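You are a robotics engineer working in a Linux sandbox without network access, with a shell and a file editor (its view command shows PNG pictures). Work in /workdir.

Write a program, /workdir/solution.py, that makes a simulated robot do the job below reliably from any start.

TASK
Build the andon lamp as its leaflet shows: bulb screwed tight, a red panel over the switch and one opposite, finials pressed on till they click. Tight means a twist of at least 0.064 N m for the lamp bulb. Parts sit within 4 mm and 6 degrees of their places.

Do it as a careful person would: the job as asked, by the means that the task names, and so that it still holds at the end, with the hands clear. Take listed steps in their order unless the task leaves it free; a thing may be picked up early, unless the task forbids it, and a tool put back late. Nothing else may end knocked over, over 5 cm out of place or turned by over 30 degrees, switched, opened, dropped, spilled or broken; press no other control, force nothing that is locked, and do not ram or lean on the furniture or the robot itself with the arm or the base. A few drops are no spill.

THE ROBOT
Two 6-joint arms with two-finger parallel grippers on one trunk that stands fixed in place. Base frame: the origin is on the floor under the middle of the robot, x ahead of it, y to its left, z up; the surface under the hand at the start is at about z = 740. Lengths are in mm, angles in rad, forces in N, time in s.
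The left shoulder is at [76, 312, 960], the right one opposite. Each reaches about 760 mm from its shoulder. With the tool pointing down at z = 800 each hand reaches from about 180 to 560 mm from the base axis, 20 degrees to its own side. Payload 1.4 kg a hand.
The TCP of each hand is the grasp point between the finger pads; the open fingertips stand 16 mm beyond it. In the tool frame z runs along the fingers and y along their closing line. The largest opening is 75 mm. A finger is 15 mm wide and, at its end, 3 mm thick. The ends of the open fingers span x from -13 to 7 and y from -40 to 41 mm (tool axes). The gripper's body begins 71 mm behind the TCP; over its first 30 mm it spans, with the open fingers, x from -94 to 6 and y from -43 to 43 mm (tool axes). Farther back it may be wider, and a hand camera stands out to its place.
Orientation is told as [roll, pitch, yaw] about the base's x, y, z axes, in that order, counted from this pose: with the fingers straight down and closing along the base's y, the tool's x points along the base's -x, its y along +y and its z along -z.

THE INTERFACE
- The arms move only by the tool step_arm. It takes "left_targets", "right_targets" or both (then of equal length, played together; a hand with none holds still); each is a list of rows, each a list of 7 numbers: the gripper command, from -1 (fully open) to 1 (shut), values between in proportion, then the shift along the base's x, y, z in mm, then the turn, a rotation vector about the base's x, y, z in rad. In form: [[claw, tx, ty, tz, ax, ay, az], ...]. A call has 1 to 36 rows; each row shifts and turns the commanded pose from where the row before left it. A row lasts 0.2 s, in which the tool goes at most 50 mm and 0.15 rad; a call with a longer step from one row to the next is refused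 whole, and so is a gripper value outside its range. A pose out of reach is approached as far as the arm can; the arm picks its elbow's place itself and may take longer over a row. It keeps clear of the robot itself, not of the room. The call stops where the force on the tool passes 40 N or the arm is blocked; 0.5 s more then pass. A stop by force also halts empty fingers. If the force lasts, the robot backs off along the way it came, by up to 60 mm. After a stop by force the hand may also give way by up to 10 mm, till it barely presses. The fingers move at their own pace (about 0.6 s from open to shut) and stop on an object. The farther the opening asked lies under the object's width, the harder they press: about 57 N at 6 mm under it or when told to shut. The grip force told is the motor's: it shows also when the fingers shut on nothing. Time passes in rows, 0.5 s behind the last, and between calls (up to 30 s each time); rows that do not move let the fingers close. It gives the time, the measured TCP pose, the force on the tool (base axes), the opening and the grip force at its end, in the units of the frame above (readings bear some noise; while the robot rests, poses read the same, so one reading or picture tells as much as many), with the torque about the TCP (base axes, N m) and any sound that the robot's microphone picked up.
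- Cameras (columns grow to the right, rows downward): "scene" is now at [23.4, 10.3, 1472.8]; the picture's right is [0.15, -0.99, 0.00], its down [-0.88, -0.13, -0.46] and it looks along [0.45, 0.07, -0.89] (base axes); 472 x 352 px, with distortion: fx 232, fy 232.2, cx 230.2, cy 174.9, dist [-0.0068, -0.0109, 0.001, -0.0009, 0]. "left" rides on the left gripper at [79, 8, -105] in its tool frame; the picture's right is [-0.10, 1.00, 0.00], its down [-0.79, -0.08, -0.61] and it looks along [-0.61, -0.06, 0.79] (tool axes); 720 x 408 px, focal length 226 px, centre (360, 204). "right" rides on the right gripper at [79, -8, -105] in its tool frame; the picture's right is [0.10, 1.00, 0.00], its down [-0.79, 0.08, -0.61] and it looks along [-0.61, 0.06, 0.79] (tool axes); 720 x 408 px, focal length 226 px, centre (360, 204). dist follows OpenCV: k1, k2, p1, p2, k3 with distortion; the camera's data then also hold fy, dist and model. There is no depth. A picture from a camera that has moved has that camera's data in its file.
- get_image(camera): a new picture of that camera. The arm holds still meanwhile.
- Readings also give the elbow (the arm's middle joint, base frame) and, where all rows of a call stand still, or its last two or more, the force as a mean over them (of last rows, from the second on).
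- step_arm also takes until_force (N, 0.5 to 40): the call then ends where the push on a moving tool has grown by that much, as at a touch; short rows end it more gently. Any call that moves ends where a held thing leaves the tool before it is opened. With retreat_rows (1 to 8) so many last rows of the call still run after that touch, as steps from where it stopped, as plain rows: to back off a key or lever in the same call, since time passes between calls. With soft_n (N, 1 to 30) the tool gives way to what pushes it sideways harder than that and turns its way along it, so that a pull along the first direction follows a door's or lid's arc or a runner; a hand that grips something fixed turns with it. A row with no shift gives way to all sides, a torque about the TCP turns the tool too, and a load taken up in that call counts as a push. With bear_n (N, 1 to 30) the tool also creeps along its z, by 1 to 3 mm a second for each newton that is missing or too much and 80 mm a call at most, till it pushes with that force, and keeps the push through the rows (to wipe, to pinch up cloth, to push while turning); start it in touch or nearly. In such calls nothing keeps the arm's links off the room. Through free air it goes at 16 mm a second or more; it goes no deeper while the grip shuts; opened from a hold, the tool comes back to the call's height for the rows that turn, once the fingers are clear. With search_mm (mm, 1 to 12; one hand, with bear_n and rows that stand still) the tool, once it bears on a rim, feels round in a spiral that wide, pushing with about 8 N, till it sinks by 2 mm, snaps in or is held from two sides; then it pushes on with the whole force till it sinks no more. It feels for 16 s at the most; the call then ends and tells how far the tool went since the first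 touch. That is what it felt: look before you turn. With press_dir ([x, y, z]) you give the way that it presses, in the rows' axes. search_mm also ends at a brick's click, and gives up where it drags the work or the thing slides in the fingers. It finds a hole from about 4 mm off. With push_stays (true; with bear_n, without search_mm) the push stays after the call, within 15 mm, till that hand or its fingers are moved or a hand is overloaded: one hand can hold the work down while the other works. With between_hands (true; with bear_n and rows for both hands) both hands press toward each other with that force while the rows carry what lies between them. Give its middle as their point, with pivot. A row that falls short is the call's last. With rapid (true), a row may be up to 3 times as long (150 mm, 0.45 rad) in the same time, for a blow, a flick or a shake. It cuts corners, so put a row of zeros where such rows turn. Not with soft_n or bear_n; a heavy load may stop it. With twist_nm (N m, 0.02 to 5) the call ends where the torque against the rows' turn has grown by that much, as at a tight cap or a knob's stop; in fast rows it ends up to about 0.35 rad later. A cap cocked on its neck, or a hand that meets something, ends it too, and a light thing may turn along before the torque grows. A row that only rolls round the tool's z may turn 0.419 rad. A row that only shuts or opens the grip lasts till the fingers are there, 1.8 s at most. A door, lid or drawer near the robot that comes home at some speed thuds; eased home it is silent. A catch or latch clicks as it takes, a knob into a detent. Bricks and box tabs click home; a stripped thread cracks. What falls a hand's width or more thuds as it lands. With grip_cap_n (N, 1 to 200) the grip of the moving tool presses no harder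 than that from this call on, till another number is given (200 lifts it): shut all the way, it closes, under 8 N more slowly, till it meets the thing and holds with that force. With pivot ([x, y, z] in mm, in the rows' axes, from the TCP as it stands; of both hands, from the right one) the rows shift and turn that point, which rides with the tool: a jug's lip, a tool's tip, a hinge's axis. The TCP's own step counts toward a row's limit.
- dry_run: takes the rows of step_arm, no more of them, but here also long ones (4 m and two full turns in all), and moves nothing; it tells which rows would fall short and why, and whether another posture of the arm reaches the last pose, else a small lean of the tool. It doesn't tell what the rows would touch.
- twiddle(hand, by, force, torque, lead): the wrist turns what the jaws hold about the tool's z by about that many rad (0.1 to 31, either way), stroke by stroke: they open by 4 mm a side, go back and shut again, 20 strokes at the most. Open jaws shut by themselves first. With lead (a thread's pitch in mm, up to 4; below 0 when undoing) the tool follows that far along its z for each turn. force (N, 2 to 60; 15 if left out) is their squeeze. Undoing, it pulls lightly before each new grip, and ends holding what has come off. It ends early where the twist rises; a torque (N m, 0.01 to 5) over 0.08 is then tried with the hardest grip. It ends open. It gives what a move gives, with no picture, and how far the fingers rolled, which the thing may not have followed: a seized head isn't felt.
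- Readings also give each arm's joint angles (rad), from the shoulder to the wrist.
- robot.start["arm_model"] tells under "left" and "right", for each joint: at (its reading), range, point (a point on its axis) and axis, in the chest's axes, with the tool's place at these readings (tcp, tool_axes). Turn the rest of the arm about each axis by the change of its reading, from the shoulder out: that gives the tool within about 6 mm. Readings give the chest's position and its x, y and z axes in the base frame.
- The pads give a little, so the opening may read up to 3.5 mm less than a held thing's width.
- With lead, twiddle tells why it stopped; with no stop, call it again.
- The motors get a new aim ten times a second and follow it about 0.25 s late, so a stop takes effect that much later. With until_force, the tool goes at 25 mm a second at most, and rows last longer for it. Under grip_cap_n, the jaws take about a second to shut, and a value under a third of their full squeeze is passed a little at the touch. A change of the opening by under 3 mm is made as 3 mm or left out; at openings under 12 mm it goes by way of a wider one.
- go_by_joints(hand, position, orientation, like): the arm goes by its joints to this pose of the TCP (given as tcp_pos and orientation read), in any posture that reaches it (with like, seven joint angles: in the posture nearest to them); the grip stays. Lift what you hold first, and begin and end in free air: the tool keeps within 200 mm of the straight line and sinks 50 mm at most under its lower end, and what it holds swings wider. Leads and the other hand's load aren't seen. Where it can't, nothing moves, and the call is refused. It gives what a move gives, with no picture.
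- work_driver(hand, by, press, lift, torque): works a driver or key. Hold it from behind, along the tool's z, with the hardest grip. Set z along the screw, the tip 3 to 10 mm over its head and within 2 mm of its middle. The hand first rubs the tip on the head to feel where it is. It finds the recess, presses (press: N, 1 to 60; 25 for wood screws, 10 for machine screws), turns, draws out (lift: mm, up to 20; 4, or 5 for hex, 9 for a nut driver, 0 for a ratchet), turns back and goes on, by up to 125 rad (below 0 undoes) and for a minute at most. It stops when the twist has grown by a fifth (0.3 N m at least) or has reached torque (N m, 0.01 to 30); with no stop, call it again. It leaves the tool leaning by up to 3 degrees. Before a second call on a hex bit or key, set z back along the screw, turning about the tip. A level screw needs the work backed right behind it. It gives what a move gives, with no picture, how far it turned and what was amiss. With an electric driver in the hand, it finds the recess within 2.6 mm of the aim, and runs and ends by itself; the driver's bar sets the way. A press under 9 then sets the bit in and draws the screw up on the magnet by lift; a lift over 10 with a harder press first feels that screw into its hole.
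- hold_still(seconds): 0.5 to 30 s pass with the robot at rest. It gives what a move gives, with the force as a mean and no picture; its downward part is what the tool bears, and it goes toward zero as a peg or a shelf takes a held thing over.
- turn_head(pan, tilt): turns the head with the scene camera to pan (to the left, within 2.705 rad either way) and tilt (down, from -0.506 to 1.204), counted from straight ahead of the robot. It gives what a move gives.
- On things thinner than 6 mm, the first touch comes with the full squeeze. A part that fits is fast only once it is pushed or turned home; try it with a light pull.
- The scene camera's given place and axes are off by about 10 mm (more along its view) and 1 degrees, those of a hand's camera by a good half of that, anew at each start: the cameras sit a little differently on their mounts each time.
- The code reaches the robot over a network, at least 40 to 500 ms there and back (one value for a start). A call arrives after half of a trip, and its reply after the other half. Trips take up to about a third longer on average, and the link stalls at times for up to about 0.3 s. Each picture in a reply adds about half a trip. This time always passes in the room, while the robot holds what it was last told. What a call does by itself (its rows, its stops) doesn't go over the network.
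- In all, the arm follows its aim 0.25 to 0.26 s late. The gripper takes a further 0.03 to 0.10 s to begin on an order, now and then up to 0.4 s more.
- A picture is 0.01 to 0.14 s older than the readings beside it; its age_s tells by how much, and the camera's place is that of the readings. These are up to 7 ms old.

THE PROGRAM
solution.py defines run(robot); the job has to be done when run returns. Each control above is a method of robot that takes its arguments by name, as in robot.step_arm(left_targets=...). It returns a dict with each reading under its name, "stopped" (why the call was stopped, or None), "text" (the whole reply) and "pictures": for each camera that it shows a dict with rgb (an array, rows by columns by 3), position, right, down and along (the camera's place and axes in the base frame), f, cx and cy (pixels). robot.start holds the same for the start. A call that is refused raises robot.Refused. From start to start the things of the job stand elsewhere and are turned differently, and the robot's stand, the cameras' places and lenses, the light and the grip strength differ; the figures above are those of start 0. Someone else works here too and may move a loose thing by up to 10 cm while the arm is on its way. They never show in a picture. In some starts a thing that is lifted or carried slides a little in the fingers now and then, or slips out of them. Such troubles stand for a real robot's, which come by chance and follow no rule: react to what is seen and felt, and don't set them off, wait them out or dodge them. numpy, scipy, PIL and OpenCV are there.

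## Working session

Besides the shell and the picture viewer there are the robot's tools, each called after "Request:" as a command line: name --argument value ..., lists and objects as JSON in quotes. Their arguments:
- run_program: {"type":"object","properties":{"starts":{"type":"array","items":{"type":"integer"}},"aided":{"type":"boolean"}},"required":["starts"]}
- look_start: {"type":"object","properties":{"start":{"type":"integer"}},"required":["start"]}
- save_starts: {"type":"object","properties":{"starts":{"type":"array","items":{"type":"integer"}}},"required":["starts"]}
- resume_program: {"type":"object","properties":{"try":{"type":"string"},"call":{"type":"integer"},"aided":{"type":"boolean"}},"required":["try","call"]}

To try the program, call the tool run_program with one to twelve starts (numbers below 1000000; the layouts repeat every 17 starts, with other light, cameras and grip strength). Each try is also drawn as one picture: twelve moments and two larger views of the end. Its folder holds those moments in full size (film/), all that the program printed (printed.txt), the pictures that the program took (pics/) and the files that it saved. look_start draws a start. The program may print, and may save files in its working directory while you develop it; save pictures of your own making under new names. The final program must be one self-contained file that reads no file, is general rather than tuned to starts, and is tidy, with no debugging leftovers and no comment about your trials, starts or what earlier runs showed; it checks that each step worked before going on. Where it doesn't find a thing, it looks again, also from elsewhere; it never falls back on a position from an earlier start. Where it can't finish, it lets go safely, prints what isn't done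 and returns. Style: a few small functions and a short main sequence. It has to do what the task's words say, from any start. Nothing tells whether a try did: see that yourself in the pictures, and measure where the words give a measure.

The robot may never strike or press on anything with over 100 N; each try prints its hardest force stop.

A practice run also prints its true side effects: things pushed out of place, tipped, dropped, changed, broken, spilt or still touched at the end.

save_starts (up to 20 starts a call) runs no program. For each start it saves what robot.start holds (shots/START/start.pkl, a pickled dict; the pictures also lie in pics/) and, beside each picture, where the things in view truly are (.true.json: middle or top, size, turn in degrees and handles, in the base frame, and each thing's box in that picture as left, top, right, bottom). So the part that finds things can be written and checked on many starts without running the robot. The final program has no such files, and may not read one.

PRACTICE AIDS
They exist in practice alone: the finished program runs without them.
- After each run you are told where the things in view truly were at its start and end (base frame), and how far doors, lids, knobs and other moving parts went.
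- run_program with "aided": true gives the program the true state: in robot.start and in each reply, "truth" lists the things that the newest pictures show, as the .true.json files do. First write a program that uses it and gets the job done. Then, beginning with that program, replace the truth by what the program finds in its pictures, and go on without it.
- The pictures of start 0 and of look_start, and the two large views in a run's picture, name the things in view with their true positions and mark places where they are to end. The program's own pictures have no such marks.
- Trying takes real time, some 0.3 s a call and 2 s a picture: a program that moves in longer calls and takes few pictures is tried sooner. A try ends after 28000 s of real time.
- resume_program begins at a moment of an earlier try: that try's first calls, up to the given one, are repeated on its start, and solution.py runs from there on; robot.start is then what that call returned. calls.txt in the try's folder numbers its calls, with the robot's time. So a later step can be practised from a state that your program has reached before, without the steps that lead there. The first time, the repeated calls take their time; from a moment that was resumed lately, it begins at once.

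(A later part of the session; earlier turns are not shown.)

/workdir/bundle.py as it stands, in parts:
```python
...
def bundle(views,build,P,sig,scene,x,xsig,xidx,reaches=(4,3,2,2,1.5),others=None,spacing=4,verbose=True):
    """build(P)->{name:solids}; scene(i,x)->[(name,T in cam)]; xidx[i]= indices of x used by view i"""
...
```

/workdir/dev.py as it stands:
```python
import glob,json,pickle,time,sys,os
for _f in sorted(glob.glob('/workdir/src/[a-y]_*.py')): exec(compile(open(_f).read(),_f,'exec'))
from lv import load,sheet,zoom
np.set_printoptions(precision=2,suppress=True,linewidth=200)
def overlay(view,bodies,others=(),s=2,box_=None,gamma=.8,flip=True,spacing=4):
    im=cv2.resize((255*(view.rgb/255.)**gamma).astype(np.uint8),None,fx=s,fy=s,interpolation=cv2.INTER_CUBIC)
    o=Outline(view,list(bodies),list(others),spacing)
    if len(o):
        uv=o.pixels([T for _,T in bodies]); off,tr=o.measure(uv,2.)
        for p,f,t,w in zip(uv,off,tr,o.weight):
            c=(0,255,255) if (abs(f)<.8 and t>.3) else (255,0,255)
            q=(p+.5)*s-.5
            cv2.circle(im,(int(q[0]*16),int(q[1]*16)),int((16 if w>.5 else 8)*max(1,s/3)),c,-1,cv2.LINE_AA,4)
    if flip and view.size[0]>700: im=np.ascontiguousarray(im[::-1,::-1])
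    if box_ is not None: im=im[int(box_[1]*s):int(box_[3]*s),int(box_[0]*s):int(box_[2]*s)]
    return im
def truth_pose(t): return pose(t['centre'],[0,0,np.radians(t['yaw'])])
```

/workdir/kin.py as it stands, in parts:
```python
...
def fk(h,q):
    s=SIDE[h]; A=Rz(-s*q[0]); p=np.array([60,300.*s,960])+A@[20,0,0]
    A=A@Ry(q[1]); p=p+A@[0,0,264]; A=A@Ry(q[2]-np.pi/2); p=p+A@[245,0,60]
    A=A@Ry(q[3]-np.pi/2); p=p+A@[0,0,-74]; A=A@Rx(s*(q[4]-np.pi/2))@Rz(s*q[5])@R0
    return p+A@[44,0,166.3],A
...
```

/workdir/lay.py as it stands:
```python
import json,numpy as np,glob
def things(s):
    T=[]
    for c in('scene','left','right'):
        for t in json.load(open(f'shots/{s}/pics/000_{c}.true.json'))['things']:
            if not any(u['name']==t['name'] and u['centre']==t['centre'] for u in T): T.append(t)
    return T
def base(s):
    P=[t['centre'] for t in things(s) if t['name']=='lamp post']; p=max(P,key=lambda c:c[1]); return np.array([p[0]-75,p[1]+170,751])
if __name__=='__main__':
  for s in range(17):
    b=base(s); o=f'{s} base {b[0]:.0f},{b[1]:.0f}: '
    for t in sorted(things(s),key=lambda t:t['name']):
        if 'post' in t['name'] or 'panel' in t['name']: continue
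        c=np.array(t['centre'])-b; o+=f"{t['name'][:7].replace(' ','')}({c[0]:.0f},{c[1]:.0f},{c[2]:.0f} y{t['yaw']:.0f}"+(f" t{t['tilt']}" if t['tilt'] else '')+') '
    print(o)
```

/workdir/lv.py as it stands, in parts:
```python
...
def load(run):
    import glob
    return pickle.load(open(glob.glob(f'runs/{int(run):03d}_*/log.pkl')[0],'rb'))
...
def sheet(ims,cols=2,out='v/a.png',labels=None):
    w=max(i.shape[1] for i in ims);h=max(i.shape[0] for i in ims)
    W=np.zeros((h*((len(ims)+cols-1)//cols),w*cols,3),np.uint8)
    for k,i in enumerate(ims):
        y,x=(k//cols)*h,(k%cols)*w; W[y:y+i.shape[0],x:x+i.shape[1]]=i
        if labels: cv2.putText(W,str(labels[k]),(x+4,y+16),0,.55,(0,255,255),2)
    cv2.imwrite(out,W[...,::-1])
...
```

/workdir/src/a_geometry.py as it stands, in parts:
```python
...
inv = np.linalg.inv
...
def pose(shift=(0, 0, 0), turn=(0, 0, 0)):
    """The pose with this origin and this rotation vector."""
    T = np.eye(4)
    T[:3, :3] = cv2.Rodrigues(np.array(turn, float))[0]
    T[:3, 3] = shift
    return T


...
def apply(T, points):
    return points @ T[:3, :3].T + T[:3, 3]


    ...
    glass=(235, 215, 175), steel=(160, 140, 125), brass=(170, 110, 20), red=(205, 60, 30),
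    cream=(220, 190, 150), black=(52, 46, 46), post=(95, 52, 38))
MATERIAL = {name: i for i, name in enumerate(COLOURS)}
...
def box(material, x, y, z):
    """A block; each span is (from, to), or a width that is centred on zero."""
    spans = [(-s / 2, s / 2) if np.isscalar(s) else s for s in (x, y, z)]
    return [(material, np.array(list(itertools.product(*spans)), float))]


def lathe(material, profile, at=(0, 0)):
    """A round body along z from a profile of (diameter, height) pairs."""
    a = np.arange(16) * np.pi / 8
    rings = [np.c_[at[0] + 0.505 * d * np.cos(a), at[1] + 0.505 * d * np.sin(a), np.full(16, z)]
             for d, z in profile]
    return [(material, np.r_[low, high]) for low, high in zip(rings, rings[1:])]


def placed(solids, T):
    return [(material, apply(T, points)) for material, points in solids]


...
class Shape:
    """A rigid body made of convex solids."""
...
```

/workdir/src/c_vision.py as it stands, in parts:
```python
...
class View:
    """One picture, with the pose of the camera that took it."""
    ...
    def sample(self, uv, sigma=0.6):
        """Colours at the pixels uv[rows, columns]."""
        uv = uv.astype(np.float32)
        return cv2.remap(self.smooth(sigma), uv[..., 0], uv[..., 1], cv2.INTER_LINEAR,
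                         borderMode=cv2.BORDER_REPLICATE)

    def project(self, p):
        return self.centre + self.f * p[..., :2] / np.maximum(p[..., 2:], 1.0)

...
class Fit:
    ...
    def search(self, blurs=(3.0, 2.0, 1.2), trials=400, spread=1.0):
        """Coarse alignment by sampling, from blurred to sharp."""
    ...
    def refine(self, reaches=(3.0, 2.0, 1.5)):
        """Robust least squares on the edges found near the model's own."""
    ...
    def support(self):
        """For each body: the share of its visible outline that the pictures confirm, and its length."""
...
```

View /workdir/v/a.png

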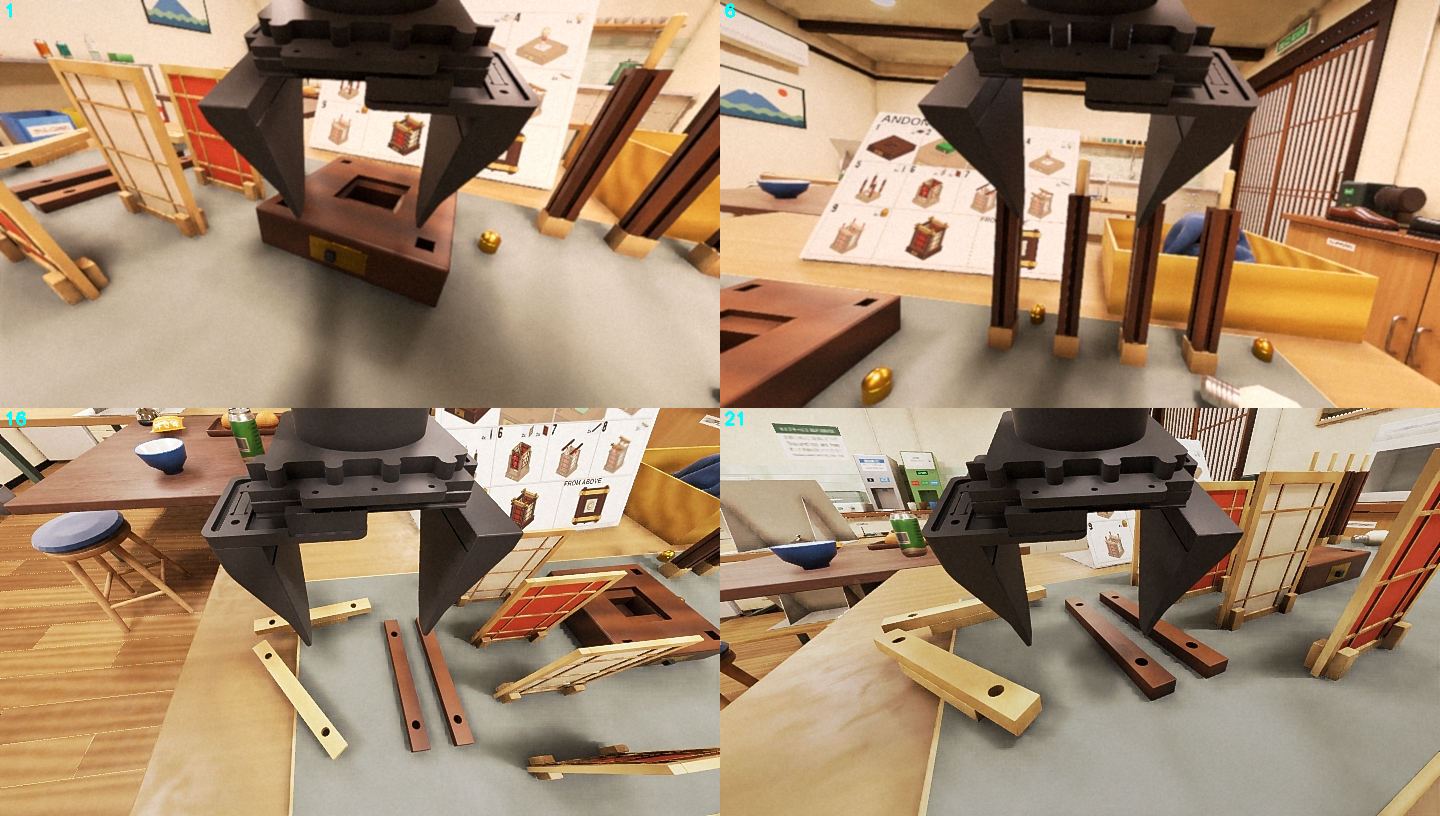

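```bash
cd /workdir && python -c "
import pickle,numpy as np
for f in('grip.pkl','scene.pkl'):
    P,x=pickle.load(open(f,'rb')); print(' '.join('%s=%.1f'%kv for kv in P.items()))
import cv2
from lv import *
ims=[pickle.load(open(f'shots/{s}/start.pkl','rb'))['pictures']['scene']['rgb'][20:290,30:450] for s in (1,2,4,5,7,9,10,13,16)]
sheet(ims,3,labels=(1,2,4,5,7,9,10,13,16))
for s in range(17):
    st=pickle.load(open(f'shots/{s}/start.pkl','rb')); print(s,st['left_tcp_pos'],st['right_tcp_pos'],st['head pan, tilt'] if 'head pan, tilt' in st else '',end=' | ')
print(st.keys())
"
```

```text
tz=16.0 tfx=5.7 tfy=2.7 tbx=-6.4 tby=2.7 ty0=0.0 bz=-10.0 bfx=5.4 bfy=7.7 bbx=-28.5 biy=0.7 sz=-46.9 sx=5.5 sy=23.3 az=-62.1 ox=9.0 oy=22.7 kx=-60.0 ky=23.2 ix=-78.2 iy=4.8 cz0=-66.7 cx1=5.6 cy0=-34.8 cy1=23.8 cxb=-62.4 cxi=-12.0 rz0=-78.5 rz1=-70.8 rx=-1.7 ry0=-37.0 ry1=43.6 pz=-84.0 px=-8.0 py0=-38.1 py1=42.7 qx=-46.0 qy0=-38.2 qy1=38.0 rxb=-22.0
bw=71.3 bh=35.3 S=54.9 sk=5.9 rc=28.5 rd=5.6 kx=15.2 ky=23.0 kd=22.8 x0=-216.1 x1=114.7 y0=-444.9 y1=446.1 fw=3.4 fz=-2.4 pw=9.2 p0=20.4 p1=144.5 pin=7.0 stw=10.6 sth=18.6 rh=55.0 rhd=8.1 lip=44.5 lipw=18.9 rgx=-29.7 rgy=-350.3 rgo=30.4 rgi=17.0 rgh=13.9 hp=9.2 hd=26.5 hi=17.0 fr=8.0 rk=38.0 rkw=5.8 rkh=19.3 rk0=1.3 rk1=6.7 bx=-10.1 by=-0.1 swz0=7.1 swz1=26.0 swy=22.1 lz=10.6 gw=2.6
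0 [248.9, 476.6, 1028.8] [305.3, -135.6, 980.1] [0.147, 1.098] | 1 [266.5, 456.4, 977.7] [260.1, -468.5, 977.2] [0.059, 0.974] | 2 [239.5, 487.4, 978.8] [281.0, -434.5, 977.5] [0.148, 0.853] | 3 [261.8, 467.7, 977.1] [304.3, -135.9, 1011.2] [0.124, 0.983] | 4 [259.9, 297.2, 1029.6] [308.7, -372.0, 976.6] [0.351, 0.955] | 5 [291.4, 417.1, 978.0] [224.7, -501.1, 1029.6] [0.138, 1.054] | 6 [355.6, 235.3, 979.9] [274.2, -442.6, 978.4] [0.131, 1.012] | 7 [321.8, 99.8, 980.0] [240.8, -487.2, 1002.0] [-0.005, 0.99] | 8 [320.7, 230.7, 979.9] [300.0, -394.4, 977.8] [0.33, 1.037] | 9 [238.4, 488.8, 981.4] [281.3, -430.2, 977.5] [0.274, 1.035] | 10 [309.8, 296.7, 1030.0] [295.7, -404.0, 976.9] [0.195, 1.009] | 11 [276.7, 188.6, 1023.9] [285.2, -429.8, 976.5] [0.08, 1.089] | 12 [361.9, 213.1, 980.3] [315.6, -108.2, 980.6] [0.086, 1.04] | 13 [298.4, 155.1, 1021.8] [298.9, -149.0, 1030.0] [0.216, 1.094] | 14 [298.6, 141.6, 1017.2] [272.3, -449.9, 977.4] [0.145, 1.098] | 15 [319.0, 234.8, 979.3] [278.6, -433.1, 996.6] [0.086, 1.0] | 16 [224.7, 500.1, 998.7] [290.0, -417.9, 1008.5] [0.255, 1.009] | dict_keys(['stopped', 'text', 'time', 'left_tcp_pos', 'left_orientation', 'left_ft_force', 'left_torque', 'left_grip_width', 'left_gripper_force', 'left_joint angles', 'left_elbow', 'right_tcp_pos', 'right_orientation', 'right_ft_force', 'right_torque', 'right_grip_width', 'right_gripper_force', 'right_joint angles', 'right_elbow', 'chest position', 'chest axes', 'head pan, tilt', 'pictures', 'arm_model'])
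```

View /workdir/v/a.png

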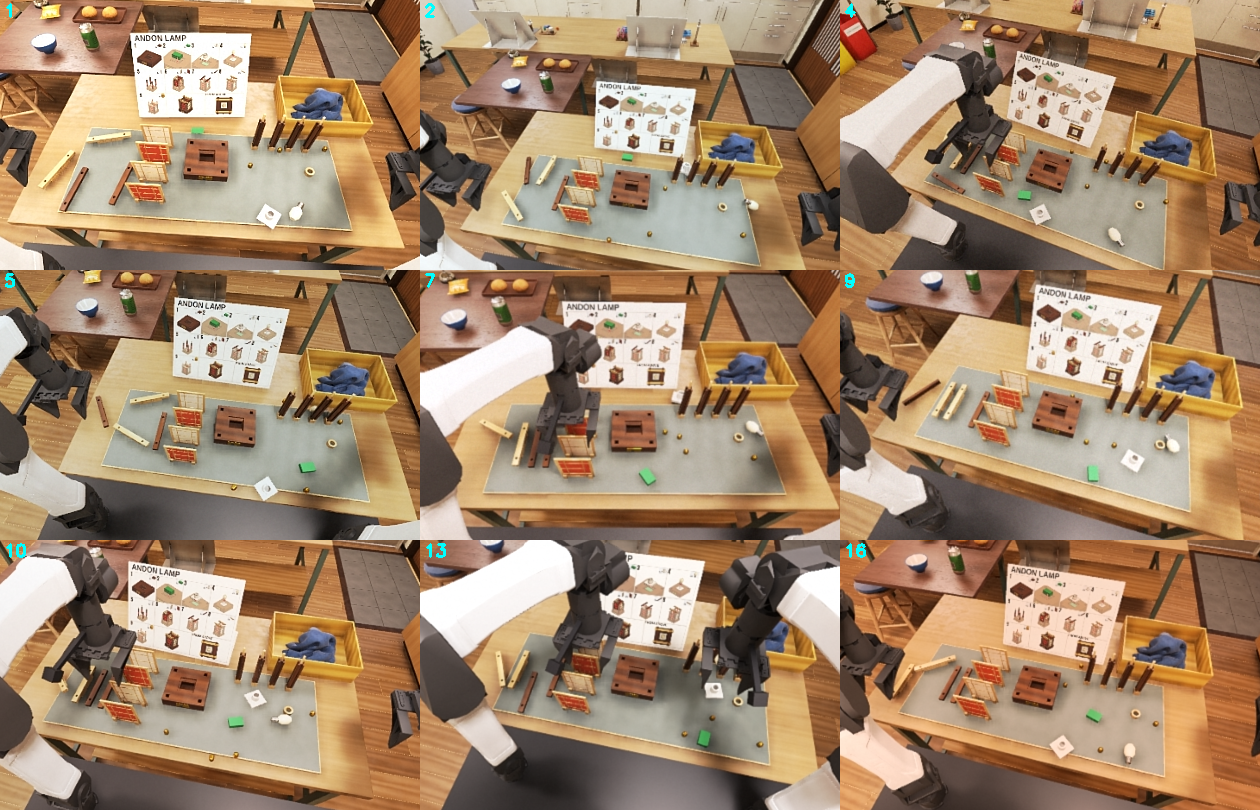

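```bash
cd /workdir && cat > src/b_parts.py <<'E'


# ---------------------------------------------------------------- the kit and the gripper

CORNERS = list(itertools.product((1, -1), repeat=2))
BASE_TOP, RECESS_FLOOR, POCKET_FLOOR, TABLE_TOP = 35.3, 29.7, 12.5, -11.0
FELT = (-206.0, 124.8), (-445.5, 445.5)
STANDS = [(75, -170 - 60 * k) for k in range(4)]
RACKS = [(-157 + 70 * k, 170) for k in range(4)]
RING = (-19.6, -350.2)


def rim(material, outer, inner, z):
    """A square frame round a rectangular hole."""
    solids = []
    for s in (1, -1):
        solids += box(material, sorted((s * inner[0] / 2, s * outer / 2)), outer, z)
        solids += box(material, inner[0], sorted((s * inner[1] / 2, s * outer / 2)), z)
    return solids


def base_solids():
    solids = rim("dark", 142.5, (57, 57), (0, BASE_TOP)) + rim("post", 57, (30.6, 46.4), (0, RECESS_FLOOR))
    solids += box("post", 30.6, 46.4, (0, POCKET_FLOOR)) + box("brass", (-71.8, -71.25), 44, (7, 26))
    for a, b in CORNERS:
        solids += placed(box("hole", 11.9, 11.9, (-1, 0.02)), pose([55 * a, 55 * b, BASE_TOP]))
    return solids


def board_solids():
    solids = box("felt", *FELT, (-1, 0)) + box("light", (-209.4, 128.2), 897.8, (TABLE_TOP, -2))
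    for stand in STANDS:
        solids += placed(box("light", 21.2, 21.2, (0, 18.6)), pose([*stand, 0]))
    for (x, y), (a, b) in itertools.product(RACKS, CORNERS):
        solids += placed(box("light", 5.0, 11.6, (0, 19.3)), pose([x + 4.6 * a, y + 38 * b, 0]))
    return solids + lathe("light", [(30.4, 0), (30.4, 14)], RING) + lathe("post", [(17, 13), (17, 14.02)], RING)


def post_solids():
    solids = box("post", 11, 11, (-88, -67.6)) + box("groove", 9.6, 9.6, (-67.6, 56.5))
    for a, b in CORNERS:
        solids += placed(box("post", 6.7, 6.7, (-67.6, 56.5)), pose([5.9 * a, 5.9 * b, 0]))
    return solids + lathe("light", [(7, 56.5), (7, 88)])


def rail_solids(material, low):
    holes = [lathe("hole", [(8.1, low - 0.02), (8.1, low + 11.02)], (x, 0))[0] for x in (55, -55)]
    return box(material, 156, 18.2, (low, low + 11)) + holes


def finger_solids(side, carriage):
    """A finger with its pad in the plane y = 0, on the side of y with the given sign."""
    bend = [(5.4, 0, -10), (5.4, 7.7, -10), (-28.5, 7.7, -10), (-28.5, 0.7, -10)]
    tip = [(5.7, 0, 16), (5.7, 2.7, 16), (-6.4, 2.7, 16), (-6.4, 0, 16)]
    root = [(9, 4, -62.1), (9, 22.7, -62.1), (-60, 23.2, -62.1), (-78.2, 4.8, -62.1), (5.5, 23.3, -46.9)]
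    solids = [("black", np.array(bend + tip, float)), ("black", np.array(bend + root, float))]
    if carriage:
        solids += box("black", (-62.4, 5.6), (4, 23.8), (-66.7, -62.1))
        solids += box("black", (-12, 5.6), (-34.8, 4), (-66.7, -62.1))
        solids += box("black", (-12, 3.6), (-34.8, -5), (-74, -66.7))
    return placed(solids, np.diag([1, side, 1, 1]))


def palm_solids(side):
    outline = [(-8, -38.1), (-8, 42.7), (-46, -38.2), (-46, 38), (-80, -36), (-80, 36)]
    plate = np.array([(x, y, z) for x, y in outline for z in (-84, -78.5)])
    solids = box("black", (-22, -1.7), (-37, 43.6), (-78.5, -70.8)) + [("black", plate)]
    return placed(solids, np.diag([1, side, 1, 1]))


BOARD, BASE = Shape(board_solids()), Shape(base_solids())
TABLE = Shape(box("table", (-300, 400), 1500, (-60, TABLE_TOP)))
MOTOR = Shape(lathe("black", [(62, -190), (62, -85)], (-44, 0)))
SHAPES = {
    "battery": Shape(box("green", 46, 30, 17)),
    "holder": Shape(box("white", 56, 56, (-15.5, -6.3)) + lathe("white", [(26.5, -6.3), (26.5, 15.5)])
                    + lathe("post", [(17, 14), (17, 15.52)])),
    "bulb": Shape(lathe("steel", [(15, -32), (15, -14)])
                  + lathe("glass", [(15, -14), (32, 6), (32, 20), (16, 32)])),
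    "post": Shape(post_solids()),
    "red panel": Shape(box("light", 99, 4, 124) + box("red", 83, 4.04, 108)),
    "cream panel": Shape(box("light", 99, 4, 124) + box("cream", 83, 4.04, 108)),
    "plain rail": Shape(rail_solids("dark", -5.5)),
    "lipped rail": Shape(rail_solids("light", 0) + box("light", 89, 18.2, (-11, 0))),
    "finial": Shape(lathe("brass", [(14, -9.5), (16, 0), (5, 9.5)])),
}
E
sed -i 's/post=(95, 52, 38))/post=(95, 52, 38), groove=(55, 30, 22))/' src/a_geometry.py
cat > src/d_kinematics.py <<'E'


# ---------------------------------------------------------------- kinematics

LOWEST = np.array([-2.583, -1.536, 0.035, -1.536, 0.035, -2.059])
HIGHEST = np.array([3.019, 2.059, 3.054, 1.536, 3.107, 2.059])
UPPER_ARM, FOREARM, FOREARM_BEND, WRIST = 264.0, 252.24, 0.2402, 74.0
TOOL_DOWN = np.diag([-1.0, 1, -1, 1])
FLANGE = TOOL_DOWN @ pose([44, 0, 166.3])


def spin(axis, angle):
    """Turns about a coordinate axis, for any array of angles."""
    i, j = (axis + 1) % 3, (axis + 2) % 3
    T = np.tile(np.eye(4), np.shape(angle) + (1, 1))
    T[..., i, i] = T[..., j, j] = np.cos(angle)
    T[..., j, i], T[..., i, j] = np.sin(angle), -np.sin(angle)
    return T


def links(side, q):
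    """Poses of forearm, wrist and tool in the robot's frame, for joint angles q[..., 6]."""
    q = np.moveaxis(q, -1, 0)
    shoulder = pose([60, 300 * side, 960]) @ spin(2, -side * q[0]) @ pose(20 * X) @ spin(1, q[1])
    forearm = shoulder @ pose(UPPER_ARM * Z) @ spin(1, q[2] - np.pi / 2)
    wrist = forearm @ pose([245, 0, 60]) @ spin(1, q[3] - np.pi / 2) @ pose(-WRIST * Z)
    return forearm, wrist, wrist @ spin(0, side * (q[4] - np.pi / 2)) @ spin(2, side * q[5]) @ FLANGE


def joint_angles(side, T):
    """Joint angles for tool poses T[..., 4, 4], and how far inside the arm's reach they are."""
    wrist = T @ inv(FLANGE)
    x, y, z = np.moveaxis(wrist[..., :3, 3] - [60, 300 * side, 960], -1, 0)
    heading = np.arctan2(y, x)
    R = spin(2, -heading) @ wrist
    pitch, roll = np.arctan2(R[..., 0, 2], R[..., 2, 2]), np.arctan2(R[..., 1, 0], R[..., 1, 1])
    lean = -np.arcsin(np.clip(R[..., 1, 2], -1, 1))
    out, up = np.hypot(x, y) - 20 + WRIST * np.sin(pitch), z + WRIST * np.cos(pitch)
    span = np.hypot(out, up)
    bend = np.arccos(np.clip((span ** 2 - UPPER_ARM ** 2 - FOREARM ** 2) / (2 * UPPER_ARM * FOREARM), -1, 1))
    shoulder = np.arctan2(out, up) - np.arctan2(FOREARM * np.sin(bend), UPPER_ARM + FOREARM * np.cos(bend))
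    elbow = bend + FOREARM_BEND
    q = np.stack([-side * heading, shoulder, elbow, pitch - shoulder - elbow + np.pi,
                  side * lean + np.pi / 2, side * roll], -1)
    room = np.minimum(q - LOWEST, HIGHEST - q).min(-1)
    return q, np.minimum(room, (UPPER_ARM + FOREARM - span) / 100)
E
cat > t6.py <<'E'
from dev import *
import kin
rng=np.random.default_rng(0)
q=np.array([.3,.4,1.5,1.0,1.3,.5])+rng.normal(0,.2,(5,6))
for s,h in((1,'left'),(-1,'right')):
    T=links(s,q)[2]; print(abs(T[0,:3,3]-kin.fk(h,q[0])[0]).max(),abs(joint_angles(s,T)[0]-q).max())
def locate(view):
    best=[]
    static=[(BOARD,np.eye(4)),(BASE,np.eye(4))]+[(SHAPES['post'],pose([*p,88])) for p in STANDS]+[(SHAPES[('red panel','cream panel')[k%2]],pose([*p,62],[0,0,np.pi/2])) for k,p in enumerate(RACKS)]
    return static
import lay
ims=[]
for s in range(17):
    st=pickle.load(open(f'shots/{s}/start.pkl','rb')); v=View(st['pictures']['scene']); O=pose(-lay.base(s)); v.pose=O@v.told; static=locate(v)
    about=lambda x:inv(v.pose)@pose(x[:3],x[3:])
    f=Fit([v],lambda x:[[(S,about(x)@T) for S,T in static]],[[(TABLE,inv(v.pose))]],[15,15,15,.02,.02,.02]).search((4.,2.,1.2)).refine()
    su,l=f.support(); print(s,f.x[:3],np.degrees(f.x[3:]),su)
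    C=about(f.x); xs,ys=np.meshgrid(np.arange(420,90,-2.),np.arange(300,-640,-2.),indexing='ij')
    im=v.sample(v.project(apply(C,np.stack([xs,ys,0*xs-11],-1)))).astype(np.uint8)
    for x in(150,200,250): cv2.line(im,(0,(420-x)//2),(470,(420-x)//2),(0,255,255),1)
    for y in range(-600,300,200): cv2.line(im,((300-y)//2,140),((300-y)//2,165),(0,0,255),1)
    ims.append(im[20:])
sheet(ims,3,labels=range(17))
E
python t6.py
```

```text
0.0 2.9234870294603255e-05
0.0 2.9234870294603255e-05
0 [-14.92 -19.72  -3.34] [-1.44  0.24  0.05] [0.39 0.7  0.39 0.13 0.15 0.45 0.41 0.48 0.51 0.52]
1 [2.19 9.62 7.76] [ 0.59 -0.77  0.04] [0.37 0.7  0.61 0.55 0.58 0.66 0.54 0.53 0.6  0.62]
2 [  6.73 -11.95  -4.29] [-0.51 -0.53 -0.99] [0.39 0.77 0.73 0.57 0.55 0.59 0.37 0.3  0.49 0.46]
3 [  9.19 -13.7    7.52] [ 0.37 -1.26 -0.98] [0.39 0.56 0.48 0.12 0.04 0.14 0.35 0.42 0.44 0.63]
4 [ 9.29 -7.55 -0.97] [ 0.61 -0.29 -0.09] [0.37 0.77 0.63 0.65 0.56 0.58 0.23 0.41 0.35 0.42]
5 [ -3.88 -14.06   2.51] [-0.27 -0.23 -0.11] [0.51 0.71 0.56 0.65 0.59 0.71 0.44 0.46 0.51 0.6 ]
6 [ -3.64  -5.56 -22.93] [-0.22  0.04 -0.01] [0.55 0.73 0.57 0.59 0.56 0.64 0.32 0.27 0.32 0.4 ]
7 [ -6.7    3.74 -10.74] [-0.1   0.67 -0.7 ] [0.5  0.73 0.65 0.55 0.55 0.55 0.45 0.42 0.2  0.09]
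8 [16.72 -7.42 10.07] [ 0.15 -0.48 -0.11] [0.27 0.74 0.55 0.55 0.59 0.63 0.29 0.32 0.2  0.11]
9 [ -0.52 -11.93   1.73] [-0.14 -0.46 -0.46] [0.31 0.7  0.51 0.63 0.54 0.59 0.43 0.53 0.42 0.54]
10 [ 3.27  3.01 -8.55] [-0.22 -0.1   0.06] [0.34 0.8  0.63 0.64 0.76 0.58 0.39 0.43 0.31 0.52]
11 [15.76  3.73  0.02] [-0.11 -0.89 -0.66] [0.46 0.78 0.68 0.55 0.57 0.62 0.44 0.32 0.52 0.34]
12 [-2.98 -6.98 18.3 ] [ 0.18 -1.08 -0.43] [0.29 0.68 0.03 0.23 0.56 0.64 0.45 0.55 0.51 0.53]
13 [17.45  5.58  0.66] [-0.09 -0.83  0.48] [0.42 0.69 0.63 0.24 0.27 0.06 0.43 0.32 0.44 0.17]
14 [-3.38  1.11 -4.74] [ 0.11  0.17 -0.4 ] [0.4  0.71 0.63 0.55 0.62 0.69 0.47 0.51 0.42 0.09]
15 [ -8.58  -7.24 -31.69] [-0.11  0.12 -0.83] [0.   0.69 0.6  0.63 0.56 0.57 0.49 0.31 0.35 0.44]
16 [ 12.26   3.01 -17.78] [-0.56 -0.64  0.22] [0.53 0.73 0.59 0.6  0.61 0.59 0.45 0.46 0.53 0.62]
```

View /workdir/v/a.png

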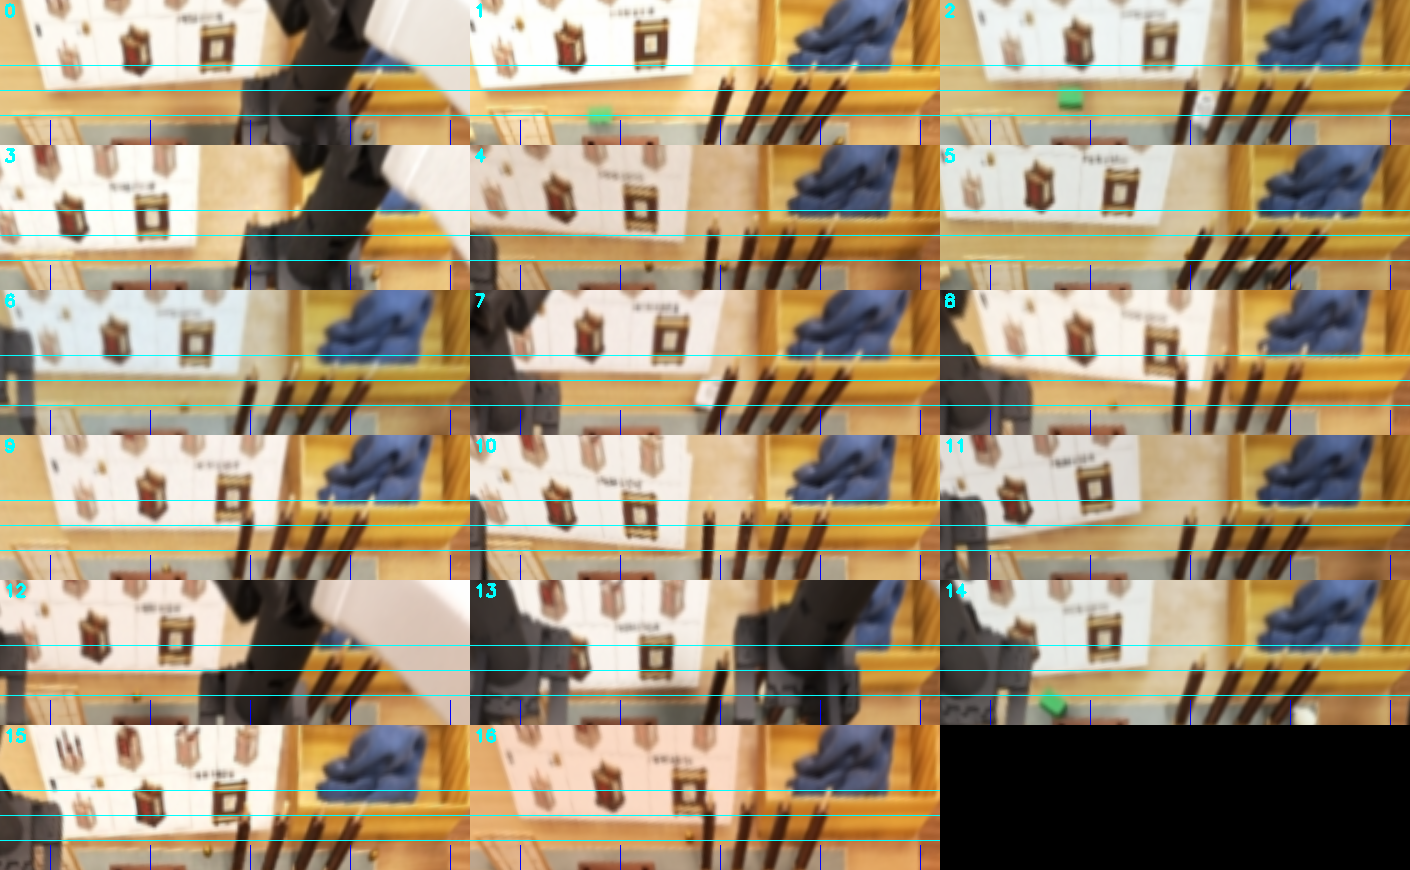

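```bash
cd /workdir && cat > t7.py <<'E'
from bundle import *
import lay
static=[(BOARD,np.eye(4)),(BASE,np.eye(4))]+[(SHAPES['post'],pose([*p,88])) for p in STANDS]+[(SHAPES[('red panel','cream panel')[k%2]],pose([*p,62],[0,0,np.pi/2])) for k,p in enumerate(RACKS)]
views=[]; S=(1,2,5,9,14,16,15,4); g=[(218,80,-5),(222,50,0),(225,130,-3),(197,0,0),(235,130,4),(215,-40,3),(205,0,2),(200,70,-7)]
for s in S:
    st=pickle.load(open(f'shots/{s}/start.pkl','rb')); v=View(st['pictures']['scene']); O=pose(-lay.base(s)); v.pose=O@v.told
    about=lambda x:inv(v.pose)@pose(x[:3],x[3:])
    f=Fit([v],lambda x:[[(S,about(x)@T) for S,T in static]],[[(TABLE,inv(v.pose))]],[15,15,15,.02,.02,.02]).search((4.,2.,1.2)).refine()
    v.pose=inv(about(f.x)); views.append(v)
P=dict(w=420,h=297,a=.3,x0=165,x1=390,y0=-585,y1=-265,bh=90)
def build(P):
    globals().update(P)
    return dict(leaf=placed(box('white',2,w,(0,h)),pose([0,0,-11],[0,a,0])),bin=box('brass',(x0,x1),(y0,y1),(-11,bh)))
sig=dict(w=10,h=15,a=.15,x0=10,x1=20,y0=15,y1=15,bh=20)
x=np.zeros(3*len(S))
def scene(i,x):
    C=inv(views[i].pose); y=x[3*i:3*i+3]+np.array(g[i])*[1,1,np.pi/180]
    return [('leaf',C@pose([y[0],y[1],0],[0,0,y[2]])),('bin',C)]
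oth=lambda i,x:[(s,inv(views[i].pose)@T) for s,T in static+[(TABLE,np.eye(4))]]
for rep in range(3):
    Sh={k:Shape(s) for k,s in build(P).items()}
    for i in range(len(S)):
        def m(y):
            x2=x.copy(); x2[3*i:3*i+3]=y; return [[(Sh[k],T) for k,T in scene(i,x2)[:1]]]
        x[3*i:3*i+3]=Fit([views[i]],m,[oth(i,x)],[15,30,.06]).search((4.,2.,1.2)).refine().x
    P,x=bundle(views,build,P,sig,scene,x,np.tile([15,30,.06],len(S)),[range(3*i,3*i+3) for i in range(len(S))],others=oth,reaches=(8,5,3,2),verbose=rep==2)
print(x.reshape(-1,3)*[1,1,57]+g)
Sh={k:Shape(s) for k,s in build(P).items()}
sheet([overlay(views[i],[(Sh[k],T) for k,T in scene(i,x)],oth(i,x),2,(140,30,440,190),1) for i in (0,2,4,5)],2)
E
python t7.py
```

```text
reach 8 n 1435 inl 0.91 med 0.18
reach 5 n 1429 inl 0.92 med 0.17
reach 3 n 1433 inl 0.93 med 0.16
reach 2 n 1428 inl 0.93 med 0.16
w=422.59(0.89) h=304.57(0.23) a=0.51(0.01) x0=154.19(0.49) x1=389.52(0.99) y0=-581.11(0.70) y1=-274.31(0.34) bh=70.42(0.67)
[[218.46  67.26   3.88]
 [223.59  -5.2    0.05]
 [228.1   76.04  -2.22]
 [192.69 -32.57  -0.59]
 [192.53  98.83   4.51]
 [188.23 -10.53  -1.98]
 [161.39 -30.23   2.31]
 [204.92  82.79  -4.92]]
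```

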